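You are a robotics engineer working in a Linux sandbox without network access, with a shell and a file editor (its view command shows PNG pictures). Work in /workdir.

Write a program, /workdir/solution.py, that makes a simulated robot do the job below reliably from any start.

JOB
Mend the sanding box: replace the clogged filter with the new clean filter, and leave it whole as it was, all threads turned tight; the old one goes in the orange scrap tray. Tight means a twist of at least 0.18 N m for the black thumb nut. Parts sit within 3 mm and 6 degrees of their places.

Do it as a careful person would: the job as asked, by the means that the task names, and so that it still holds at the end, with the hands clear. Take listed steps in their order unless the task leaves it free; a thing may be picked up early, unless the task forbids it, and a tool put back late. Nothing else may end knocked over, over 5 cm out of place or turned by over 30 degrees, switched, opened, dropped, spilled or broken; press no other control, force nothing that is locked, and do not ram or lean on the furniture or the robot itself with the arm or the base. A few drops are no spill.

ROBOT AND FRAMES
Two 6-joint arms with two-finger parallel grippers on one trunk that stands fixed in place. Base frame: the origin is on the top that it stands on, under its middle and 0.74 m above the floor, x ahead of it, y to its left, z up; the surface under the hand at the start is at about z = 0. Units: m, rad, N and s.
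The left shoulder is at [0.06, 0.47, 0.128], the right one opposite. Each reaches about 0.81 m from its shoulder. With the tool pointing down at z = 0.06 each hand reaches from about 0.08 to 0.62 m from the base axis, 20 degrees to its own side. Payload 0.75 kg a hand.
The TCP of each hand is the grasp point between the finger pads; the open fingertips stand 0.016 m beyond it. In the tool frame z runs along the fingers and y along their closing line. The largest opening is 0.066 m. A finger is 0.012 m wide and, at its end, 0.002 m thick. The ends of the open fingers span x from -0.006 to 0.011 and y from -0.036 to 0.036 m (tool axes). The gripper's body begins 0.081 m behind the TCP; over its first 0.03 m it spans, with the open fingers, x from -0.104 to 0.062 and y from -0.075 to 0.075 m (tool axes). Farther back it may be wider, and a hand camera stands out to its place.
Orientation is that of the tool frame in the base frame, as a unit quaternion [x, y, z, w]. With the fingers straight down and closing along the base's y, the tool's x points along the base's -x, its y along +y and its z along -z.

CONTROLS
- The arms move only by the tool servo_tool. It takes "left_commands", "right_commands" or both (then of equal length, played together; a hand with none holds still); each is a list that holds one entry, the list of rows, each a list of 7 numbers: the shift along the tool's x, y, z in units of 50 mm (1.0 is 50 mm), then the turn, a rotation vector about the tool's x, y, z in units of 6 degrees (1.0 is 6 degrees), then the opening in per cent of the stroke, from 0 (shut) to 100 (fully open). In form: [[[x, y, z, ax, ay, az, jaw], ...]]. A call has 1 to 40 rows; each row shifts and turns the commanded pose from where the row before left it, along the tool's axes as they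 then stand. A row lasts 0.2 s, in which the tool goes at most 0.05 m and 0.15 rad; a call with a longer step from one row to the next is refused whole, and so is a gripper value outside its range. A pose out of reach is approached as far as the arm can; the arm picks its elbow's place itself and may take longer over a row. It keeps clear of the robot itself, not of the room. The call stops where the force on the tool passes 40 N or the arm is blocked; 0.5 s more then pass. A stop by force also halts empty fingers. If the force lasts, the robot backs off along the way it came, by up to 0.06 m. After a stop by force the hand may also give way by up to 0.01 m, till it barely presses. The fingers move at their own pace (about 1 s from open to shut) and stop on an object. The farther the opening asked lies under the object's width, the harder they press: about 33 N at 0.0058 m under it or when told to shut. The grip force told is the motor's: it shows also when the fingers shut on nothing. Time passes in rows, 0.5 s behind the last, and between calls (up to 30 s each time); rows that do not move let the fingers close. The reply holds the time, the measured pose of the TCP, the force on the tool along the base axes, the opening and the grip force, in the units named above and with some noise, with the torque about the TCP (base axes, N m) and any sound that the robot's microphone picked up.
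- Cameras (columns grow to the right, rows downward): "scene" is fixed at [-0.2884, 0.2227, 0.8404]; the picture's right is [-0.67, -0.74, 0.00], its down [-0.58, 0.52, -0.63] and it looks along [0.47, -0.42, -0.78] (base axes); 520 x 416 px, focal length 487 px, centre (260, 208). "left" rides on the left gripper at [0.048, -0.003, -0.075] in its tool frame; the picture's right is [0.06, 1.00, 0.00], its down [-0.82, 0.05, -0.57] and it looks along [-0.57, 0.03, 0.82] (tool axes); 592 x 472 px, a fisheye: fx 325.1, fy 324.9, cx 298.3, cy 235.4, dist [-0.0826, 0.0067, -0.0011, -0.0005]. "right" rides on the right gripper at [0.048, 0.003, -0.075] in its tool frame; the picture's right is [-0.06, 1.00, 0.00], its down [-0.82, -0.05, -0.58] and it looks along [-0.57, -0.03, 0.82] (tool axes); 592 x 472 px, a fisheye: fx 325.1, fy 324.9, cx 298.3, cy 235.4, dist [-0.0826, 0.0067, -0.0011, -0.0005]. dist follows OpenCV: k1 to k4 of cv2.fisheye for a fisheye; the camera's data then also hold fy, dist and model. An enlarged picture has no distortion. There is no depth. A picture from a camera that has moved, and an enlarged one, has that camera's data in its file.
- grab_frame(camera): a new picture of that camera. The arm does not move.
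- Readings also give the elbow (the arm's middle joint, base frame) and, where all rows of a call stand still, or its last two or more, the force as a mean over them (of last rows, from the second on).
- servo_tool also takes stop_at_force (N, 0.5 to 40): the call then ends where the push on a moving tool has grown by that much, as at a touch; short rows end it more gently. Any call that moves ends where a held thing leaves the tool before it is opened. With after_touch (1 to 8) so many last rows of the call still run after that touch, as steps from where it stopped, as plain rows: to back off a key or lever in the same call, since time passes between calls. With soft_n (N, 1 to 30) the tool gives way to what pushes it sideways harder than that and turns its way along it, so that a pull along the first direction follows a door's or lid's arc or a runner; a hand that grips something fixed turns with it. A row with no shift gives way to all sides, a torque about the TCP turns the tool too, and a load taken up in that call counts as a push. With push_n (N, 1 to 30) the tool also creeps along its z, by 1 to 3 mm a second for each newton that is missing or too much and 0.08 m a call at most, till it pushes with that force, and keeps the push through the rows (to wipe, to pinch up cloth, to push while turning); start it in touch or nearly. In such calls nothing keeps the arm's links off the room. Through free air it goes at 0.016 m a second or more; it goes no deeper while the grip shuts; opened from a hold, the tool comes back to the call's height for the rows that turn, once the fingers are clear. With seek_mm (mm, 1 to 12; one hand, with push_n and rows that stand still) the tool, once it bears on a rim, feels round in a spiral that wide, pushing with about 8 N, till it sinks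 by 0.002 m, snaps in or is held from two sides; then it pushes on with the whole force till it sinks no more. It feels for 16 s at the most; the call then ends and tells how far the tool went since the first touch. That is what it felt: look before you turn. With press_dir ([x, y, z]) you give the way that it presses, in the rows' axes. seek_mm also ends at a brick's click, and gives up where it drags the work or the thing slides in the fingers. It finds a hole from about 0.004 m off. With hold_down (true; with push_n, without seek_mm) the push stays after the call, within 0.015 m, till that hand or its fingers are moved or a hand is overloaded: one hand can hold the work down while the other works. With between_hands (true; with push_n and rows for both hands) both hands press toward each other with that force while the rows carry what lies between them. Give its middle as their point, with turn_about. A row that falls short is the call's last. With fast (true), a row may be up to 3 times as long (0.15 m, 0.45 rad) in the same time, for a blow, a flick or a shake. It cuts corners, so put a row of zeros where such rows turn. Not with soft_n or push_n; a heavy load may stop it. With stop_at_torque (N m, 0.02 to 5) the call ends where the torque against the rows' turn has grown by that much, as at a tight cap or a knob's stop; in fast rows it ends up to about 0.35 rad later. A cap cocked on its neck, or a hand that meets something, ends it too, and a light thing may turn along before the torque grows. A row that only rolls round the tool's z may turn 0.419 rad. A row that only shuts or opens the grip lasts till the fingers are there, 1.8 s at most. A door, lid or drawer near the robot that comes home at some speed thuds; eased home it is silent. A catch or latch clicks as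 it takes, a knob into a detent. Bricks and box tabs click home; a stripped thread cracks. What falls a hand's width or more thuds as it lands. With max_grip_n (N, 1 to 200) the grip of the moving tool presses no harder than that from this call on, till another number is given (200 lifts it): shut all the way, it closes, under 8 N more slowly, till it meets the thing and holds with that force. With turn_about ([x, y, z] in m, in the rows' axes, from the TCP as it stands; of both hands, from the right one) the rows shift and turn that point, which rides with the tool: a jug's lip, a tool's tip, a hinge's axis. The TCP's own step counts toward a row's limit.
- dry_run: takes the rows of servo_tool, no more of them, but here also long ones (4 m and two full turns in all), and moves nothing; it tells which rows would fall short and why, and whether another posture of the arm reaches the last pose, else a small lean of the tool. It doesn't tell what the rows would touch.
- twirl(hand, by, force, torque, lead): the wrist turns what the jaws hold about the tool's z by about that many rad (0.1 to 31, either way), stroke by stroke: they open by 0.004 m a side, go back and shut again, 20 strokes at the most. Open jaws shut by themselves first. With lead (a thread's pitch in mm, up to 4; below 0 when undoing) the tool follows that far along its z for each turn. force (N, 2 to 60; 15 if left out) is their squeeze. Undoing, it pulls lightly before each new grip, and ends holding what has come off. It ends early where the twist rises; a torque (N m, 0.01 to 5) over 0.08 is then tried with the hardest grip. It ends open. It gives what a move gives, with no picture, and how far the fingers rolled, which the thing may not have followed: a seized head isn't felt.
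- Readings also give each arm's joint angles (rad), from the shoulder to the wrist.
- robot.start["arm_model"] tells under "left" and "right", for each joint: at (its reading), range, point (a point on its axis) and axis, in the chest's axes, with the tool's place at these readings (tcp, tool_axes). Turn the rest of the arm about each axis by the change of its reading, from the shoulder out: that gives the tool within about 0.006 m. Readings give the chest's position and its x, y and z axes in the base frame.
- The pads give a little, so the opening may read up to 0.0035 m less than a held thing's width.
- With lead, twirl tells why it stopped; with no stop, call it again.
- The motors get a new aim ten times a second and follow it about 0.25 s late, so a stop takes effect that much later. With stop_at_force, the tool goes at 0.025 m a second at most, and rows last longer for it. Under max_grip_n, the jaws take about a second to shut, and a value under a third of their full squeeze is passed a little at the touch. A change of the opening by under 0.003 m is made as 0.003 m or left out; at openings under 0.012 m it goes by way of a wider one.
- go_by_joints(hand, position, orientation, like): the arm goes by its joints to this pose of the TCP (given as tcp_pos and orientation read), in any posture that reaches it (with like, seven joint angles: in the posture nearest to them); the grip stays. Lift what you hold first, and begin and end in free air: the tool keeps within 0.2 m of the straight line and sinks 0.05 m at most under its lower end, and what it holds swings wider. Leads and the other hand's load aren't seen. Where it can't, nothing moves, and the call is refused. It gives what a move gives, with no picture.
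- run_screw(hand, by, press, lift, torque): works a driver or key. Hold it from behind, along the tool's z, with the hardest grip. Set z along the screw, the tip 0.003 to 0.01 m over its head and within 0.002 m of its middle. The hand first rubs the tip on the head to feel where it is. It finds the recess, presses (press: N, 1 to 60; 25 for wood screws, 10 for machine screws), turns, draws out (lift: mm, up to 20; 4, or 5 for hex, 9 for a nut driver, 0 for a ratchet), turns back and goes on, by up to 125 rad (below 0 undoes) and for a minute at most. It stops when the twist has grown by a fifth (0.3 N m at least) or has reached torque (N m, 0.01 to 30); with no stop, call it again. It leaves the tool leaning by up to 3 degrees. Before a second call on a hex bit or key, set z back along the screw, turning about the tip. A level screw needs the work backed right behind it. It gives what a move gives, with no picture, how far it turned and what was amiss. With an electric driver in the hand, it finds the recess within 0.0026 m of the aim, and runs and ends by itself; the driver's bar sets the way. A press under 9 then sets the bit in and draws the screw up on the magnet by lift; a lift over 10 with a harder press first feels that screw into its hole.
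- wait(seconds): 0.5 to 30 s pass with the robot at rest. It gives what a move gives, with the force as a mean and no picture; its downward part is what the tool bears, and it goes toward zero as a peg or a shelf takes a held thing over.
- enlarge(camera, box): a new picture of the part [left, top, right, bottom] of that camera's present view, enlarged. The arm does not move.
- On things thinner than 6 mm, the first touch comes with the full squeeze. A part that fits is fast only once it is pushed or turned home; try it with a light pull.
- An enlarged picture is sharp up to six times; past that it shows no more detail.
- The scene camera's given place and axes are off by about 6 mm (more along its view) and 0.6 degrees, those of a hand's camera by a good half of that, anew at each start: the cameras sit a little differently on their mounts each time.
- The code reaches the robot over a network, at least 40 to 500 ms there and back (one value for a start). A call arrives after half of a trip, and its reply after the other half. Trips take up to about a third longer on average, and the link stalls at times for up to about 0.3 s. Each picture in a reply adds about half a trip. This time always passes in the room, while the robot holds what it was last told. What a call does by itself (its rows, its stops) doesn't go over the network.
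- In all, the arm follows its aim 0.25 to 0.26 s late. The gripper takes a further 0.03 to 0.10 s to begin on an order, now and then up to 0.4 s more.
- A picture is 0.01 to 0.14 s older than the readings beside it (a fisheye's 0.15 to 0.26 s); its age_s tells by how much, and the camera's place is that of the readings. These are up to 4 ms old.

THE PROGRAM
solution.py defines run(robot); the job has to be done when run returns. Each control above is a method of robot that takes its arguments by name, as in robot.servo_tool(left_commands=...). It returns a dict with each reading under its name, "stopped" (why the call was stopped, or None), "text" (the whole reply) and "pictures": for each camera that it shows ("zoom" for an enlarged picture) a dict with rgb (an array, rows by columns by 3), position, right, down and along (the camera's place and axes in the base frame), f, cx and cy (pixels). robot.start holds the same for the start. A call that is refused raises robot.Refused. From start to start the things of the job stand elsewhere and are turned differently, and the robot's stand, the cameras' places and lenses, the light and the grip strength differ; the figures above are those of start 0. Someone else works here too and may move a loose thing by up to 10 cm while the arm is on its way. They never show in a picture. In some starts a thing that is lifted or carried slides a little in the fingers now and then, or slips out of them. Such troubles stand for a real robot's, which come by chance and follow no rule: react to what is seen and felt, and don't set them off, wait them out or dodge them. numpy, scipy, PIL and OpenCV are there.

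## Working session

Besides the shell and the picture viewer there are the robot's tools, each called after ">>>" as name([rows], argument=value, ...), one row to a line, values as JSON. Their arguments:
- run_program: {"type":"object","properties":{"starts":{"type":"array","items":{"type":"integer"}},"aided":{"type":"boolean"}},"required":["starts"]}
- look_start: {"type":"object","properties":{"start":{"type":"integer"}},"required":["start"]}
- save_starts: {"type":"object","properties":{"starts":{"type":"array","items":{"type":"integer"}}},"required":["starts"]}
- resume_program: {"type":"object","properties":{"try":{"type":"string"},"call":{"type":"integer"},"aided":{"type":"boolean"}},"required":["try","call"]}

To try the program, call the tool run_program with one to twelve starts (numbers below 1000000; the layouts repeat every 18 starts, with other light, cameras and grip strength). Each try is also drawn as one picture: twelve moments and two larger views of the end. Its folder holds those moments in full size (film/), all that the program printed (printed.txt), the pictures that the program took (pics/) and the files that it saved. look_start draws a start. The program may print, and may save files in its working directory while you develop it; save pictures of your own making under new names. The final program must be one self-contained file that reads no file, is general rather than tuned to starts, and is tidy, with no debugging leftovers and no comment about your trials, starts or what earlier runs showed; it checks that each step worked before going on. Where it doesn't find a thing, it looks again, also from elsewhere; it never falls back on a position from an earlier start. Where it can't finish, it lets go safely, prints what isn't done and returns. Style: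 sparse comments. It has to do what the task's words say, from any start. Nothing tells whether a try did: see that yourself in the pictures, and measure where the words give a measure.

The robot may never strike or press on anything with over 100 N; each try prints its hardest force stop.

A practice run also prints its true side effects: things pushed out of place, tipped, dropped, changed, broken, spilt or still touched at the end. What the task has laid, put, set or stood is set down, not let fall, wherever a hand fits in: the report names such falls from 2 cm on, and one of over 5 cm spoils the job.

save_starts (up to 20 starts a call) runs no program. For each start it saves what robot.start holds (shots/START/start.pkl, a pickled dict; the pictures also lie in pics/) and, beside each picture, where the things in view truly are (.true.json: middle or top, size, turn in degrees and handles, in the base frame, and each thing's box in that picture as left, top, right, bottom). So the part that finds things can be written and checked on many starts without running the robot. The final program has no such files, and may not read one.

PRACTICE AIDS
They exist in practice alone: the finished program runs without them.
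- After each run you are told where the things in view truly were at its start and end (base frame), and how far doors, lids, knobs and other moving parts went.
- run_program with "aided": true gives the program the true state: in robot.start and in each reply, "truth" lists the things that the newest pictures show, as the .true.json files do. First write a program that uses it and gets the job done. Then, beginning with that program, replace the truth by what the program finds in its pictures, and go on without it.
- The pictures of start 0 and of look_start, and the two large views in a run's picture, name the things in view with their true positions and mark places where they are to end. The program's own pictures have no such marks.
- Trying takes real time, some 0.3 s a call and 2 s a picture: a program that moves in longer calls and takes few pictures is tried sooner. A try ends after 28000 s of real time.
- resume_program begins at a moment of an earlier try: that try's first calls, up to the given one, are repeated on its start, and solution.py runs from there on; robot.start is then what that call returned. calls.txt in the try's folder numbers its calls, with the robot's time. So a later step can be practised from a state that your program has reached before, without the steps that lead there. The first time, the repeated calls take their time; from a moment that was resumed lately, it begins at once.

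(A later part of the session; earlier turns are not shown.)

>>> run_program(starts=[19,22,24,26,27,28,29,30,31,32,33,35], aided=true)

```text
start 19: the program ran to its end; ended at 1246 s after 772 calls; force stops 0; side effects: none; picture: runs/014_start19/film.png
truly, at the start (base frame, m): clean filter middle [0.163, -0.249, 0.03], turned 36.0 degrees; slatted grille middle [0.16, 0.005, 0.095], turned -90.0 degrees; black thumb nut middle [0.16, 0.083, 0.094], turned -90.0 degrees; black thumb nut middle [0.16, -0.073, 0.094], turned -90.0 degrees; clogged filter middle [0.16, 0.005, 0.062], turned -90.0 degrees; scrap tray top [0.185, 0.205, 0.014], turned -90.0 degrees; sanding box leaflet middle [0.482, 0.065, 0.133], turned -92.0 degrees; orange scrap tray middle [0.185, 0.205, 0.023], turned -90.0 degrees; sanding box middle [0.175, 0.005, 0.056], turned -90.0 degrees; repair board middle [0.21, 0.005, 0.005], turned -90.0 degrees
truly, at the end (base frame, m): clean filter middle [0.16, 0.004, 0.062], turned 90.0 degrees; slatted grille middle [0.161, 0.003, 0.094], turned -90.0 degrees; black thumb nut middle [0.161, 0.082, 0.094], turned -161.0 degrees; black thumb nut middle [0.16, -0.074, 0.094], turned -168.0 degrees; clogged filter middle [0.181, 0.201, 0.034], turned 0.0 degrees; scrap tray top [0.185, 0.204, 0.014], turned -90.0 degrees; orange scrap tray middle [0.185, 0.204, 0.023], turned -90.0 degrees; sanding box middle [0.176, 0.004, 0.056], turned -90.0 degrees; sanding box leaflet middle [0.482, 0.065, 0.133], turned -92.0 degrees; repair board middle [0.21, 0.004, 0.005], turned -90.0 degrees
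The sanding box is mended.

start 22: the program ran to its end; ended at 1030 s after 722 calls; force stops 0; side effects: none; picture: runs/014_start22/film.png
truly, at the start (base frame, m): clean filter middle [0.124, -0.289, 0.03], turned -55.0 degrees; slatted grille middle [0.16, -0.045, 0.095], turned -90.0 degrees; black thumb nut middle [0.16, 0.033, 0.094], turned -90.0 degrees; black thumb nut middle [0.16, -0.123, 0.094], turned -90.0 degrees; clogged filter middle [0.16, -0.045, 0.062], turned -90.0 degrees; scrap tray top [0.185, 0.155, 0.014], turned -90.0 degrees; folded blue t-shirt middle [0.31, 0.653, 0.031], turned -89.0 degrees; folded blue t-shirt middle [0.313, 0.657, 0.01], turned -91.0 degrees; sanding box leaflet middle [0.498, -0.077, 0.133], turned -88.0 degrees; sanding box middle [0.175, -0.045, 0.056], turned -90.0 degrees; repair board middle [0.21, -0.045, 0.005], turned -90.0 degrees; orange scrap tray middle [0.185, 0.155, 0.023], turned -90.0 degrees
truly, at the end (base frame, m): clean filter middle [0.161, -0.045, 0.062], turned -90.0 degrees; slatted grille middle [0.161, -0.047, 0.094], turned -90.0 degrees; black thumb nut middle [0.161, 0.032, 0.094], turned -157.0 degrees; black thumb nut middle [0.161, -0.124, 0.094], turned -161.0 degrees; clogged filter middle [0.187, 0.148, 0.034], turned 0.0 degrees; scrap tray top [0.185, 0.154, 0.014], turned -90.0 degrees; orange scrap tray middle [0.185, 0.154, 0.023], turned -90.0 degrees; sanding box middle [0.176, -0.046, 0.056], turned -90.0 degrees; repair board middle [0.21, -0.046, 0.005], turned -90.0 degrees; sanding box leaflet middle [0.498, -0.077, 0.133], turned -88.0 degrees
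The sanding box is mended.

start 24: the program ran to its end; ended at 1176 s after 863 calls; force stops 0; side effects: none; picture: runs/014_start24/film.png
truly, at the start (base frame, m): clean filter middle [0.098, -0.294, 0.03], turned 144.0 degrees; slatted grille middle [0.16, -0.045, 0.095], turned -90.0 degrees; black thumb nut middle [0.16, 0.033, 0.094], turned -90.0 degrees; black thumb nut middle [0.16, -0.123, 0.094], turned -90.0 degrees; clogged filter middle [0.16, -0.045, 0.062], turned -90.0 degrees; scrap tray top [0.185, 0.155, 0.014], turned -90.0 degrees; sanding box leaflet middle [0.494, -0.037, 0.133], turned -98.0 degrees; sanding box middle [0.175, -0.045, 0.056], turned -90.0 degrees; repair board middle [0.21, -0.045, 0.005], turned -90.0 degrees; orange scrap tray middle [0.185, 0.155, 0.023], turned -90.0 degrees
truly, at the end (base frame, m): clean filter middle [0.161, -0.043, 0.062], turned 90.0 degrees; slatted grille middle [0.159, -0.043, 0.094], turned -90.0 degrees; black thumb nut middle [0.16, 0.034, 0.094], turned -172.0 degrees; black thumb nut middle [0.16, -0.122, 0.094], turned -158.0 degrees; clogged filter middle [0.186, 0.158, 0.034], turned 1.0 degrees; scrap tray top [0.185, 0.155, 0.014], turned -90.0 degrees; orange scrap tray middle [0.185, 0.155, 0.023], turned -90.0 degrees; sanding box middle [0.175, -0.044, 0.056], turned -90.0 degrees; repair board middle [0.21, -0.044, 0.005], turned -90.0 degrees; folded blue t-shirt middle [0.31, 0.653, 0.031], turned -89.0 degrees; folded blue t-shirt middle [0.313, 0.657, 0.01], turned -91.0 degrees; sanding box leaflet middle [0.494, -0.037, 0.133], turned -98.0 degrees
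The sanding box is mended.

start 26: the program ran to its end; ended at 1109 s after 816 calls; force stops 0; side effects: none; picture: runs/014_start26/film.png
truly, at the start (base frame, m): clean filter middle [0.138, -0.323, 0.03], turned -50.0 degrees; slatted grille middle [0.16, -0.045, 0.095], turned -90.0 degrees; black thumb nut middle [0.16, 0.033, 0.094], turned -90.0 degrees; black thumb nut middle [0.16, -0.123, 0.094], turned -90.0 degrees; clogged filter middle [0.16, -0.045, 0.062], turned -90.0 degrees; scrap tray top [0.185, 0.155, 0.014], turned -90.0 degrees; sanding box middle [0.175, -0.045, 0.056], turned -90.0 degrees; sanding box leaflet middle [0.491, 0.037, 0.133], turned -91.0 degrees; repair board middle [0.21, -0.045, 0.005], turned -90.0 degrees; orange scrap tray middle [0.185, 0.155, 0.023], turned -90.0 degrees
truly, at the end (base frame, m): clean filter middle [0.165, -0.041, 0.062], turned -86.0 degrees; slatted grille middle [0.165, -0.04, 0.094], turned -86.0 degrees; black thumb nut middle [0.16, 0.037, 0.094], turned -150.0 degrees; black thumb nut middle [0.17, -0.118, 0.094], turned -160.0 degrees; clogged filter middle [0.185, 0.152, 0.034], turned -1.0 degrees; scrap tray top [0.185, 0.156, 0.014], turned -90.0 degrees; orange scrap tray middle [0.185, 0.156, 0.023], turned -90.0 degrees; sanding box middle [0.18, -0.039, 0.056], turned -86.0 degrees; repair board middle [0.21, -0.044, 0.005], turned -90.0 degrees; folded blue t-shirt middle [0.31, 0.653, 0.031], turned -89.0 degrees; folded blue t-shirt middle [0.313, 0.657, 0.01], turned -91.0 degrees; sanding box leaflet middle [0.491, 0.037, 0.133], turned -91.0 degrees
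Trying again: the grille slipped out of the fingers.
Trying again: the grille slipped out of the fingers.
Trying again: lost sight of the right nut.
The sanding box is mended.

start 27: the program ran to its end; ended at 651 s after 392 calls; force stops 0; side effects: none; picture: runs/014_start27/film.png
truly, at the start (base frame, m): clean filter middle [0.114, -0.312, 0.03], turned -40.0 degrees; slatted grille middle [0.16, -0.045, 0.095], turned -90.0 degrees; black thumb nut middle [0.16, 0.033, 0.094], turned -90.0 degrees; black thumb nut middle [0.16, -0.123, 0.094], turned -90.0 degrees; clogged filter middle [0.16, -0.045, 0.062], turned -90.0 degrees; scrap tray top [0.185, 0.155, 0.014], turned -90.0 degrees; sanding box leaflet middle [0.526, -0.002, 0.133], turned -99.0 degrees; sanding box middle [0.175, -0.045, 0.056], turned -90.0 degrees; repair board middle [0.21, -0.045, 0.005], turned -90.0 degrees; orange scrap tray middle [0.185, 0.155, 0.023], turned -90.0 degrees
truly, at the end (base frame, m): clean filter middle [0.169, -0.168, 0.071], turned -90.0 degrees; slatted grille middle [0.273, 0.326, 0.011], turned -1.0 degrees; black thumb nut middle [0.301, 0.016, 0.018], turned -139.0 degrees; black thumb nut middle [0.297, -0.104, 0.018], turned -138.0 degrees; clogged filter middle [0.184, 0.151, 0.034], turned 0.0 degrees; scrap tray top [0.185, 0.155, 0.014], turned -90.0 degrees; orange scrap tray middle [0.185, 0.155, 0.023], turned -90.0 degrees; sanding box middle [0.175, -0.045, 0.056], turned -90.0 degrees; repair board middle [0.21, -0.045, 0.005], turned -90.0 degrees; folded blue t-shirt middle [0.31, 0.653, 0.031], turned -89.0 degrees; folded blue t-shirt middle [0.313, 0.657, 0.01], turned -91.0 degrees
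Trying again: the clean filter slipped out of the fingers.
Stopping: the clean filter is nowhere to be seen.
Not done: fitting the clean filter, fitting the grille, fitting and tightening the left nut, fitting and tightening the right nut.

start 28: the program ran to its end; ended at 1264 s after 773 calls; force stops 0; side effects: none; picture: runs/014_start28/film.png
truly, at the start (base frame, m): clean filter middle [0.184, -0.269, 0.03], turned -145.0 degrees; slatted grille middle [0.16, -0.045, 0.095], turned -90.0 degrees; black thumb nut middle [0.16, 0.033, 0.094], turned -90.0 degrees; black thumb nut middle [0.16, -0.123, 0.094], turned -90.0 degrees; clogged filter middle [0.16, -0.045, 0.062], turned -90.0 degrees; scrap tray top [0.185, 0.155, 0.014], turned -90.0 degrees; sanding box middle [0.175, -0.045, 0.056], turned -90.0 degrees; sanding box leaflet middle [0.508, 0.012, 0.133], turned -99.0 degrees; repair board middle [0.21, -0.045, 0.005], turned -90.0 degrees; orange scrap tray middle [0.185, 0.155, 0.023], turned -90.0 degrees
truly, at the end (base frame, m): clean filter middle [0.161, -0.046, 0.062], turned -90.0 degrees; slatted grille middle [0.161, -0.047, 0.094], turned -90.0 degrees; black thumb nut middle [0.161, 0.032, 0.094], turned -154.0 degrees; black thumb nut middle [0.16, -0.124, 0.094], turned -162.0 degrees; clogged filter middle [0.184, 0.152, 0.034], turned 0.0 degrees; scrap tray top [0.185, 0.154, 0.014], turned -90.0 degrees; orange scrap tray middle [0.185, 0.154, 0.023], turned -90.0 degrees; sanding box middle [0.176, -0.046, 0.056], turned -90.0 degrees; repair board middle [0.21, -0.046, 0.005], turned -90.0 degrees; folded blue t-shirt middle [0.31, 0.653, 0.031], turned -89.0 degrees; folded blue t-shirt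 middle [0.313, 0.657, 0.01], turned -91.0 degrees; sanding box leaflet middle [0.508, 0.012, 0.133], turned -99.0 degrees
The sanding box is mended.

start 29: the program ran to its end; ended at 621 s after 421 calls; force stops 3, the hardest at 44 N; side effects: none; picture: runs/014_start29/film.png
truly, at the start (base frame, m): clean filter middle [0.126, -0.231, 0.03], turned 24.0 degrees; slatted grille middle [0.16, -0.045, 0.095], turned -90.0 degrees; black thumb nut middle [0.16, 0.033, 0.094], turned -90.0 degrees; black thumb nut middle [0.16, -0.123, 0.094], turned -90.0 degrees; clogged filter middle [0.16, -0.045, 0.062], turned -90.0 degrees; scrap tray top [0.185, 0.155, 0.014], turned -90.0 degrees; sanding box middle [0.175, -0.045, 0.056], turned -90.0 degrees; sanding box leaflet middle [0.496, -0.017, 0.133], turned -92.0 degrees; repair board middle [0.21, -0.045, 0.005], turned -90.0 degrees; orange scrap tray middle [0.185, 0.155, 0.023], turned -90.0 degrees
truly, at the end (base frame, m): clean filter middle [0.126, -0.231, 0.03], turned 24.0 degrees; slatted grille middle [0.271, 0.326, 0.011], turned 1.0 degrees; black thumb nut middle [0.302, 0.015, 0.018], turned -139.0 degrees; black thumb nut middle [0.302, -0.105, 0.018], turned -148.0 degrees; clogged filter middle [0.306, 0.383, 0.022], turned 1.0 degrees; scrap tray top [0.187, 0.153, 0.014], turned -90.0 degrees; orange scrap tray middle [0.187, 0.153, 0.023], turned -90.0 degrees; sanding box middle [0.175, -0.045, 0.056], turned -90.0 degrees; repair board middle [0.21, -0.045, 0.005], turned -90.0 degrees; folded blue t-shirt middle [0.31, 0.653, 0.031], turned -89.0 degrees; folded blue t-shirt middle [0.313, 0.657, 0.01], turned -91.0 degrees; sanding box leaflet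 middle [0.496, -0.017, 0.133], turned -92.0 degrees
Trying again: something lies under the clogged filter.
Trying again: something lies under the clogged filter.
Trying again: the left hand was stopped.
Trying again: the left hand was stopped.
Trying again: the left hand was stopped.
Stopping: the left hand was stopped.
Trying again: the left hand was stopped.
Not done: putting the clogged filter in the tray, fitting the clean filter, fitting the grille, fitting and tightening the left nut, fitting and tightening the right nut.

start 30: the program ran to its end; ended at 1078 s after 781 calls; force stops 2, the hardest at 56 N; side effects: none; picture: runs/014_start30/film.png
truly, at the start (base frame, m): clean filter middle [0.081, -0.206, 0.03], turned 166.0 degrees; slatted grille middle [0.16, -0.045, 0.095], turned -90.0 degrees; black thumb nut middle [0.16, 0.033, 0.094], turned -90.0 degrees; black thumb nut middle [0.16, -0.123, 0.094], turned -90.0 degrees; clogged filter middle [0.16, -0.045, 0.062], turned -90.0 degrees; scrap tray top [0.185, 0.155, 0.014], turned -90.0 degrees; sanding box leaflet middle [0.499, -0.078, 0.133], turned -97.0 degrees; sanding box middle [0.175, -0.045, 0.056], turned -90.0 degrees; repair board middle [0.21, -0.045, 0.005], turned -90.0 degrees; orange scrap tray middle [0.185, 0.155, 0.023], turned -90.0 degrees
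truly, at the end (base frame, m): clean filter middle [0.16, -0.045, 0.062], turned 90.0 degrees; slatted grille middle [0.161, -0.045, 0.094], turned -90.0 degrees; black thumb nut middle [0.161, 0.033, 0.094], turned -158.0 degrees; black thumb nut middle [0.161, -0.123, 0.094], turned 180.0 degrees; clogged filter middle [0.188, 0.153, 0.034], turned 1.0 degrees; scrap tray top [0.186, 0.154, 0.014], turned -90.0 degrees; orange scrap tray middle [0.186, 0.154, 0.023], turned -90.0 degrees; sanding box middle [0.176, -0.045, 0.056], turned -90.0 degrees; repair board middle [0.211, -0.045, 0.005], turned -90.0 degrees; folded blue t-shirt middle [0.31, 0.653, 0.031], turned -89.0 degrees; sanding box leaflet middle [0.499, -0.078, 0.133], turned -97.0 degrees; folded blue t-shirt middle [0.313, 0.657, 0.01], turned -91.0 degrees
Trying again: the left hand was stopped.
Trying again: the left hand was stopped.
The sanding box is mended.

start 31: the program ran to its end; ended at 1324 s after 881 calls; force stops 0; side effects: none; picture: runs/014_start31/film.png
truly, at the start (base frame, m): clean filter middle [0.077, -0.198, 0.029], turned -26.0 degrees; slatted grille middle [0.16, 0.005, 0.095], turned -90.0 degrees; black thumb nut middle [0.16, 0.083, 0.094], turned -90.0 degrees; black thumb nut middle [0.16, -0.073, 0.094], turned -90.0 degrees; clogged filter middle [0.16, 0.005, 0.062], turned -90.0 degrees; scrap tray top [0.185, 0.205, 0.014], turned -90.0 degrees; sanding box leaflet middle [0.502, -0.101, 0.133], turned -79.0 degrees; sanding box middle [0.175, 0.005, 0.056], turned -90.0 degrees; orange scrap tray middle [0.185, 0.205, 0.023], turned -90.0 degrees; repair board middle [0.21, 0.005, 0.005], turned -90.0 degrees
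truly, at the end (base frame, m): clean filter middle [0.16, 0.006, 0.062], turned -90.0 degrees; slatted grille middle [0.161, 0.006, 0.094], turned -90.0 degrees; black thumb nut middle [0.161, 0.084, 0.094], turned -153.0 degrees; black thumb nut middle [0.161, -0.072, 0.094], turned -165.0 degrees; clogged filter middle [0.186, 0.202, 0.034], turned -1.0 degrees; scrap tray top [0.185, 0.206, 0.014], turned -90.0 degrees; orange scrap tray middle [0.185, 0.206, 0.023], turned -90.0 degrees; sanding box leaflet middle [0.502, -0.101, 0.133], turned -79.0 degrees; sanding box middle [0.176, 0.006, 0.056], turned -90.0 degrees; repair board middle [0.21, 0.006, 0.005], turned -90.0 degrees; folded blue t-shirt middle [0.313, 0.707, 0.01], turned -91.0 degrees
Trying again: nothing bears the clean filter.
The sanding box is mended.

start 32: the program ran to its end; ended at 937 s after 713 calls; force stops 0; side effects: none; picture: runs/014_start32/film.png
truly, at the start (base frame, m): clean filter middle [0.199, -0.305, 0.03], turned -78.0 degrees; slatted grille middle [0.16, -0.045, 0.095], turned -90.0 degrees; black thumb nut middle [0.16, 0.033, 0.094], turned -90.0 degrees; black thumb nut middle [0.16, -0.123, 0.094], turned -90.0 degrees; clogged filter middle [0.16, -0.045, 0.062], turned -90.0 degrees; scrap tray top [0.185, 0.155, 0.014], turned -90.0 degrees; sanding box middle [0.175, -0.045, 0.056], turned -90.0 degrees; repair board middle [0.21, -0.045, 0.005], turned -90.0 degrees; sanding box leaflet middle [0.512, -0.023, 0.133], turned -83.0 degrees; orange scrap tray middle [0.185, 0.155, 0.023], turned -90.0 degrees
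truly, at the end (base frame, m): clean filter middle [0.16, -0.044, 0.062], turned -90.0 degrees; slatted grille middle [0.16, -0.043, 0.095], turned -90.0 degrees; black thumb nut middle [0.16, 0.034, 0.1], turned -37.0 degrees; black thumb nut middle [0.297, -0.103, 0.018], turned -142.0 degrees; clogged filter middle [0.186, 0.155, 0.034], turned 0.0 degrees; scrap tray top [0.185, 0.156, 0.014], turned -90.0 degrees; orange scrap tray middle [0.185, 0.156, 0.023], turned -90.0 degrees; sanding box middle [0.175, -0.044, 0.056], turned -90.0 degrees; repair board middle [0.21, -0.044, 0.005], turned -90.0 degrees; sanding box leaflet middle [0.512, -0.023, 0.133], turned -83.0 degrees
Trying again: lost sight of the box.
Trying again: lost sight of the box.
Trying again: lost sight of the box.
Trying again: lost sight of the box.
Trying again: lost sight of the box.
Trying again: lost sight of the box.
Trying again: lost sight of the box.
Trying again: lost sight of the box.
Trying again: lost sight of the box.
Trying again: lost sight of the box.
Stopping: lost sight of the box.
Not done: fitting and tightening the left nut, fitting and tightening the right nut.

start 33: the program ran to its end; ended at 742 s after 449 calls; force stops 1, the hardest at 43 N; side effects: none; picture: runs/014_start33/film.png
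truly, at the start (base frame, m): clean filter middle [0.196, -0.301, 0.03], turned -175.0 degrees; slatted grille middle [0.16, -0.045, 0.095], turned -90.0 degrees; black thumb nut middle [0.16, 0.033, 0.094], turned -90.0 degrees; black thumb nut middle [0.16, -0.123, 0.094], turned -90.0 degrees; clogged filter middle [0.16, -0.045, 0.062], turned -90.0 degrees; scrap tray top [0.185, 0.155, 0.014], turned -90.0 degrees; sanding box middle [0.175, -0.045, 0.056], turned -90.0 degrees; orange scrap tray middle [0.185, 0.155, 0.023], turned -90.0 degrees; repair board middle [0.21, -0.045, 0.005], turned -90.0 degrees; sanding box leaflet middle [0.525, -0.145, 0.133], turned -98.0 degrees
truly, at the end (base frame, m): clean filter middle [0.196, -0.301, 0.03], turned -175.0 degrees; slatted grille middle [0.272, 0.326, 0.011], turned 0.0 degrees; black thumb nut middle [0.303, 0.015, 0.018], turned -140.0 degrees; black thumb nut middle [0.301, -0.105, 0.018], turned -147.0 degrees; clogged filter middle [0.302, 0.382, 0.022], turned 0.0 degrees; scrap tray top [0.186, 0.155, 0.014], turned -90.0 degrees; orange scrap tray middle [0.186, 0.155, 0.023], turned -90.0 degrees; sanding box middle [0.175, -0.045, 0.056], turned -90.0 degrees; repair board middle [0.21, -0.045, 0.005], turned -90.0 degrees; sanding box leaflet middle [0.525, -0.145, 0.133], turned -98.0 degrees; folded blue t-shirt middle [0.31, 0.653, 0.031], turned -89.0 degrees; folded blue t-shirt middle [0.313, 0.657, 0.01], turned -91.0 degrees
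Trying again: something lies under the clogged filter.
Trying again: the left hand was stopped.
Trying again: something lies under the clogged filter.
Trying again: something lies under the clogged filter.
Trying again: the left hand was stopped.
Stopping: the left hand was stopped.
Trying again: the left hand was stopped.
Not done: putting the clogged filter in the tray, fitting the clean filter, fitting the grille, fitting and tightening the left nut, fitting and tightening the right nut.

start 35: the program ran to its end; ended at 1157 s after 835 calls; force stops 0; side effects: none; picture: runs/014_start35/film.png
truly, at the start (base frame, m): clean filter middle [0.106, -0.297, 0.03], turned 138.0 degrees; slatted grille middle [0.16, -0.045, 0.095], turned -90.0 degrees; black thumb nut middle [0.16, 0.033, 0.094], turned -90.0 degrees; black thumb nut middle [0.16, -0.123, 0.094], turned -90.0 degrees; clogged filter middle [0.16, -0.045, 0.062], turned -90.0 degrees; scrap tray top [0.185, 0.155, 0.014], turned -90.0 degrees; folded blue t-shirt middle [0.31, 0.653, 0.031], turned -89.0 degrees; sanding box middle [0.175, -0.045, 0.056], turned -90.0 degrees; repair board middle [0.21, -0.045, 0.005], turned -90.0 degrees; orange scrap tray middle [0.185, 0.155, 0.023], turned -90.0 degrees; sanding box leaflet middle [0.513, 0.043, 0.133], turned -81.0 degrees
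truly, at the end (base frame, m): clean filter middle [0.161, -0.044, 0.062], turned 90.0 degrees; slatted grille middle [0.161, -0.045, 0.094], turned -90.0 degrees; black thumb nut middle [0.16, 0.033, 0.094], turned -153.0 degrees; black thumb nut middle [0.161, -0.123, 0.094], turned -175.0 degrees; clogged filter middle [0.185, 0.156, 0.034], turned 1.0 degrees; scrap tray top [0.185, 0.155, 0.014], turned -90.0 degrees; orange scrap tray middle [0.185, 0.155, 0.023], turned -90.0 degrees; sanding box middle [0.175, -0.045, 0.056], turned -90.0 degrees; repair board middle [0.21, -0.045, 0.005], turned -90.0 degrees; folded blue t-shirt middle [0.31, 0.653, 0.031], turned -89.0 degrees; sanding box leaflet middle [0.513, 0.043, 0.133], turned -81.0 degrees
Trying again: lost sight of the box.
Trying again: lost sight of the box.
The sanding box is mended.
```

```bash
cd /workdir; for s in 29 30 33; do echo "== $s"; awk '/===== putting/,/GIVE|===== fitting/' runs/014_start$s/notes.txt | grep -e tray -e MISHAP -e lowered -e 'sees box'| cut -c1-130 | head -12; done; grep -h 'sees tray' runs/014_start{19,22,24,26,28}/notes.txt | cut -c1-80
```

```text
== 29
266 397 ===== putting the clogged filter in the tray
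269 403 l sees tray 0.83 241 [184.76 160.92  35.02] -0.75 tilt 0.73 err [-1.23  1.23  3.83]
271 408 l sees tray 0.86 274 [187.97 155.31  34.16] 0.08 tilt 0.09 err [-1.23  1.23  3.83]
273 412 l sees box 0.66 324 [163.29 -45.14  81.94] 89.89 tilt 0.93 err [-1.23  1.23  3.83]
294 439 l sees tray 0.93 126 [188.61 149.01  25.58] -0.21 tilt 0.85 err [-1.92  0.61  3.81]
302 450 l lowered clogged filter [ 0.34 -0.16  9.2   0.13  0.07  0.14] aim 7.5 [ 0.7  0.8 12.4] [([0.186, 0.148, 0.033], 1.0, 0)]
303 451 MISHAP something lies under the clogged filter
309 460 l sees tray 0.92 122 [188.18 150.72  24.09] -0.15 tilt 0.8 err [-1.92  0.61  3.81]
315 469 l lowered clogged filter [ 0.1   0.4  10.87  0.02 -0.15  0.04] aim 10.5 [0.2 1.6 5.9] [([0.186, 0.15, 0.034], 1.0, 1)]
316 470 MISHAP something lies under the clogged filter
323 479 l sees tray 0.91 126 [187.85 143.33  17.95] -0.14 tilt 1.16 err [-1.92  0.61  3.81]
338 500 MISHAP the left hand was stopped
== 30
275 386 ===== putting the clogged filter in the tray
278 392 l sees tray 0.83 248 [183.39 149.34  34.48] -0.17 tilt 0.96 err [ 2.24 -0.12 -0.94]
280 397 l sees tray 0.83 281 [177.71 147.28  33.22] 0.69 tilt 0.21 err [ 2.24 -0.12 -0.94]
282 401 l sees box 0.8 324 [154.1  -52.17  82.53] 89.95 tilt 0.28 err [ 2.24 -0.12 -0.94]
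306 430 l sees tray 0.72 126 [162.48 138.6   20.36] 0.44 tilt 0.9 err [ 2.3  -0.39 -0.94]
321 446 MISHAP the left hand was stopped
327 454 l sees tray 0.68 153 [159.94  21.51  19.87] 0.19 tilt 0.21 err [ 2.3  -0.39 -0.94]
329 460 MISHAP the left hand was stopped
334 466 l sees tray 0.43 171 [189.41 -66.59   4.94] 0.45 tilt 1.41 err [ 2.3  -0.39 -0.94]
335 466 l sees tray 0.33 219 [133.69  -8.76  16.27] 90.41 tilt 1.49 err [ 2.3  -0.39 -0.94]
337 472 l sees tray 0.3 199 [ 44.2  274.92  34.93] 89.66 tilt 0.41 err [ 2.3  -0.39 -0.94]
339 475 l sees no tray
== 33
283 477 ===== putting the clogged filter in the tray
286 483 l sees tray 0.69 245 [184.87 161.39  39.94] 0.6 tilt 1.83 err [ 0.02 -0.28 -0.74]
288 489 l sees tray 0.87 275 [185.61 156.58  34.19] 0.18 tilt 0.07 err [ 0.02 -0.28 -0.74]
290 494 l sees box 0.65 324 [161.25 -42.94  83.8 ] 90.3 tilt 0.5 err [ 0.02 -0.28 -0.74]
318 535 l sees tray 0.87 130 [185.54 147.53  23.54] 0.38 tilt 1.7 err [-0.46 -0.41 -0.74]
325 548 l lowered clogged filter [ 0.48 -0.99 11.21 -0.35 -0.04 -0.01] aim 9.0 [-1.4  1.5  8.1] [([0.186, 0.146, 0.034], 0.0, 0)]
326 549 MISHAP something lies under the clogged filter
332 558 l sees tray 0.88 131 [185.94 143.98  19.16] 0.37 tilt 1.37 err [-0.46 -0.41 -0.74]
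345 577 MISHAP the left hand was stopped
351 586 l sees tray 0.88 125 [186.55 144.87  20.24] 0.5 tilt 1.79 err [-0.46 -0.41 -0.74]
366 608 l lowered clogged filter [ 0.61 -1.44 14.66 -0.41 -0.17 -0.2 ] aim 10.5 [1.5 0.  8.2] [([0.187, 0.143, 0.034], 0.0, 0)]
367 609 MISHAP something lies under the clogged filter
290 475 l sees tray 0.85 255 [185.42 211.9   34.13] -0.26 tilt 0.33 err [-2.47 -
292 480 l sees tray 0.9 282 [189.76 213.58  33.04] -0.36 tilt 0.34 err [-2.47 -0
316 517 l sees tray 0.91 112 [185.92 210.07  32.67] -0.27 tilt 1.0 err [-2.62 -0
337 544 l sees tray 0.65 142 [185.98 213.31  33.04] -0.27 tilt 0.92 err [-2.62 -
274 393 l sees tray 0.82 249 [184.82 154.94  32.85] -0.68 tilt 1.05 err [ 1.54 -
276 398 l sees tray 0.85 282 [183.51 152.09  34.04] 0.22 tilt 0.46 err [ 1.54 -0
299 429 l sees tray 0.9 125 [183.17 147.57  30.75] 0.01 tilt 0.91 err [ 0.38 -0.
318 452 l sees tray 0.56 142 [183.96 148.67  35.09] -0.18 tilt 0.95 err [ 0.38 -
290 410 l sees tray 0.84 237 [178.69 156.21  35.4 ] -1.51 tilt 0.19 err [0.16 0.
293 416 l sees tray 0.83 282 [183.83 155.16  34.25] -0.16 tilt 0.03 err [0.16 0.
323 453 l sees tray 0.91 116 [185.38 157.27  30.26] 0.67 tilt 0.73 err [ 0.05 -0
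346 479 l sees tray 0.62 137 [184.41 155.73  33.29] -0.08 tilt 0.25 err [ 0.05 -
326 456 l sees tray 0.84 249 [178.86 149.95  37.58] -0.22 tilt 1.74 err [ 0.41 -
329 462 l sees tray 0.9 282 [179.58 158.76  33.32] 1.29 tilt 0.76 err [ 0.41 -3.
357 497 l sees tray 0.92 119 [181.66 156.67  34.5 ] 1.45 tilt 1.0 err [ 0.29 -3.
382 522 l sees tray 0.72 148 [181.55 158.01  32.97] 2.1 tilt 0.85 err [ 0.29 -3.
268 451 l sees tray 0.74 258 [184.9  156.04  27.97] -0.48 tilt 2.18 err [-1.16  
270 456 l sees tray 0.85 282 [186.93 161.09  31.62] -0.12 tilt 0.43 err [-1.16  
294 493 l sees tray 0.91 125 [185.95 160.2   31.8 ] 0.02 tilt 0.14 err [-1.33  0
316 524 l sees tray 0.64 143 [187.06 161.06  32.29] -0.11 tilt 0.36 err [-1.33  
```

```bash
cd /workdir; grep -B3 'lost sight' runs/014_start32/notes.txt | cut -c1-140 | head -34; echo; grep -B3 'lost sight' runs/014_start35/notes.txt | cut -c1-140; echo; grep -B4 -A3 'nothing bears' runs/014_start31/notes.txt | cut -c1-150; grep -B12 'nothing bears' runs/014_start31/notes.txt | grep 'sees box'| cut -c1-120; for d in runs/014_start*; do echo -n "$d "; grep 'sees box' $d/notes.txt | awk '{print $6}' | sort -n | awk '{a[NR]=$1} END{print a[1],a[2],a[3],a[int(NR/4)],a[int(NR/2)],a[NR]}'; done
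```

```text
79 135 l stroke 6.86 -5.39 26.4 [ 0.67 -0.09 14.05] [-3.   5.9  1.1] 0.0 [([0.16, 0.033, 0.102], -150.0, 0), ([0.16, -0.123, 0.094], -90.0, 
86 143 l sees box 0.48 463 [165.12 -40.32  80.46] 90.36 tilt 0.49 err [-1.47  0.48  1.57]
87 143 l sees box 0.48 461 [165.14 -40.21  80.28] 90.33 tilt 0.37 err [-1.47  0.48  1.57]
87 143 MISHAP lost sight of the box
--
108 169 l stroke 7.72 -5.4 26.3 [-0.28  0.14 16.21] [-1.4 -1.5 -0.3] -0.02 [([0.161, 0.033, 0.103], 158.0, 0), ([0.16, -0.123, 0.094], -90.0
113 175 l sees box 0.47 462 [165.37 -39.67  79.84] 90.39 tilt 0.53 err [-1.46  0.48  1.56]
114 175 l sees box 0.49 463 [165.3  -39.69  79.96] 90.32 tilt 0.61 err [-1.46  0.48  1.56]
114 175 MISHAP lost sight of the box
--
135 203 l stroke 8.58 -5.39 26.8 [-0.03 -0.25 16.18] [ 0.3 -1.6 -0.3] -0.01 [([0.16, 0.033, 0.102], 113.0, 0), ([0.16, -0.123, 0.094], -90.0
140 209 l sees box 0.48 463 [165.69 -39.37  79.38] 90.38 tilt 0.68 err [-1.38  0.46  1.54]
141 209 l sees box 0.48 464 [165.29 -39.6   79.85] 90.28 tilt 0.48 err [-1.38  0.46  1.54]
141 209 MISHAP lost sight of the box
--
162 237 l stroke 9.44 -5.39 26.3 [-1.62 -0.47 14.61] [ 1.  -2.5  0.3] 0.0 [([0.16, 0.034, 0.102], 65.0, 0), ([0.16, -0.123, 0.094], -90.0, 0
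166 241 l sees box 0.48 463 [165.33 -39.75  79.65] 90.37 tilt 0.55 err [-1.35  0.43  1.6 ]
167 241 l sees box 0.49 455 [165.2  -39.67  80.01] 90.38 tilt 0.55 err [-1.35  0.43  1.6 ]
167 241 MISHAP lost sight of the box
--
188 270 l stroke 10.29 -5.39 26.7 [ 0.15 -0.67 13.93] [ 1.2 -5.5 -0.2] 0.05 [([0.16, 0.034, 0.101], 13.0, 0), ([0.16, -0.123, 0.094], -90.0,
193 276 l sees box 0.49 462 [164.86 -39.8   79.83] 90.26 tilt 0.41 err [-1.47  0.44  1.51]
194 276 l sees box 0.49 463 [164.93 -39.63  79.9 ] 90.23 tilt 0.46 err [-1.47  0.44  1.51]
194 276 MISHAP lost sight of the box
--
643 848 l lowered left nut [-0.24 -1.48  0.35 -0.1  -0.11 -0.  ] aim -1.5 [-0.8 -0.9 13.1] [([0.16, 0.034, 0.1], -37.0, 0), ([0.297, -0.103,
649 854 l sees box 0.44 461 [165.3  -38.08  80.61] 90.0 tilt 0.68 err [-1.9   0.08  1.51]
650 854 l sees box 0.45 461 [165.28 -38.17  80.66] 90.01 tilt 0.67 err [-1.9   0.08  1.51]
650 854 MISHAP lost sight of the box
657 863 l sees box 0.56 573 [165.42 -39.87  80.97] 90.23 tilt 0.12 err [-1.9   0.08  1.51]
660 867 l sees box 0.45 486 [165.71 -38.42  78.55] 90.31 tilt 0.38 err [-1.79  0.14  1.66]
661 867 l sees box 0.45 485 [165.58 -38.8   80.29] 90.26 tilt 0.17 err [-1.79  0.14  1.66]
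661 867 MISHAP lost sight of the box
667 876 l sees box 0.56 573 [165.48 -39.93  80.39] 90.36 tilt 0.09 err [-1.79  0.14  1.66]

511 684 l lowered left nut [ 0.24  0.4   0.75 -0.16 -0.04  0.32] aim 0.0 [ 1.4 -0.2  8.8] [([0.159, 0.034, 0.1], -138.0, 0), ([0.3, -0.104, 
518 690 l sees box 0.5 459 [162.18 -44.92  79.5 ] 90.25 tilt 0.03 err [-1.05  1.87 -2.12]
519 690 l sees box 0.5 461 [161.57 -44.89  79.57] 90.16 tilt 0.11 err [-1.05  1.87 -2.12]
519 690 MISHAP lost sight of the box
--
531 706 l sees box 0.5 480 [160.91 -44.95  79.68] 89.75 tilt 0.22 err [-1.22  1.6  -2.6 ]
537 711 l sees box 0.49 458 [160.03 -45.16  79.54] 89.68 tilt 0.11 err [-1.05  1.74 -2.59]
538 711 l sees box 0.48 459 [160.68 -45.02  79.53] 89.72 tilt 0.09 err [-1.05  1.74 -2.59]
538 711 MISHAP lost sight of the box

382 566 r sees clean filter 0.91 222 [  70.44 -198.01   27.53] 153.73 tilt 9.01 err [-0.94 -1.13  1.26] tone [105. 102.  92.] [255. 254. 255.]
388 573 r sees clean filter 0.91 218 [  70.64 -198.08   28.08] 153.66 tilt 8.98 err [-0.94 -1.13  1.26] tone [80. 78. 71.] [238. 237. 230.]
389 575 r grips clean filter 6.7 [ 0.32  0.55 -1.24  0.53 -0.36  0.09]
396 586 r feels clean filter 0.95 187 [ 0.54 -0.03 -0.97  0.12  0.26 -0.16]
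436 649 MISHAP nothing bears the clean filter
443 661 r feels clean filter 0.95 187 [ 0.47 -0.04 -0.93 -0.    0.28 -0.14]
455 676 r lowered clean filter [ 0.25  0.38 -0.85  0.21 -0.04  0.21] aim -3.0 [-1.2 -2.4 19.4] [([0.19, -0.206, 0.03], -179.0, 0)]
462 685 r sees clean filter 0.93 237 [ 185.36 -204.34   29.91] 0.44 tilt 0.13 err [-0.94 -1.13  1.26] tone [105. 103.  96.] [254. 254. 255.]
368 548 r sees box 0.82 324 [154.38   6.26  81.73] 90.04 tilt 0.57 err [-0.85 -0.86  1.26]
371 552 r sees box 0.77 238 [155.51   5.75  81.23] 89.97 tilt 0.5 err [-0.64 -1.39  1.26]
373 554 r sees box 0.81 232 [155.78   5.22  81.68] 89.73 tilt 0.26 err [-1.13 -1.3   1.26]
runs/014_start19 0.54 0.55 0.56 0.63 0.67 0.81
runs/014_start22 0.52 0.52 0.55 0.6 0.66 0.82
runs/014_start24 0.52 0.56 0.58 0.62 0.67 0.83
runs/014_start26 0.14 0.57 0.59 0.65 0.68 0.83
runs/014_start27 0.59 0.59 0.6 0.62 0.67 0.82
runs/014_start28 0.5 0.51 0.54 0.61 0.65 0.8
runs/014_start29 0.57 0.58 0.6 0.64 0.65 0.78
runs/014_start30 0.14 0.5 0.51 0.64 0.66 0.8
runs/014_start31 0.56 0.57 0.59 0.66 0.68 0.84
runs/014_start32 0.44 0.44 0.44 0.49 0.56 0.82
runs/014_start33 0.51 0.54 0.56 0.6 0.61 0.72
runs/014_start35 0.48 0.49 0.49 0.6 0.66 0.82
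```

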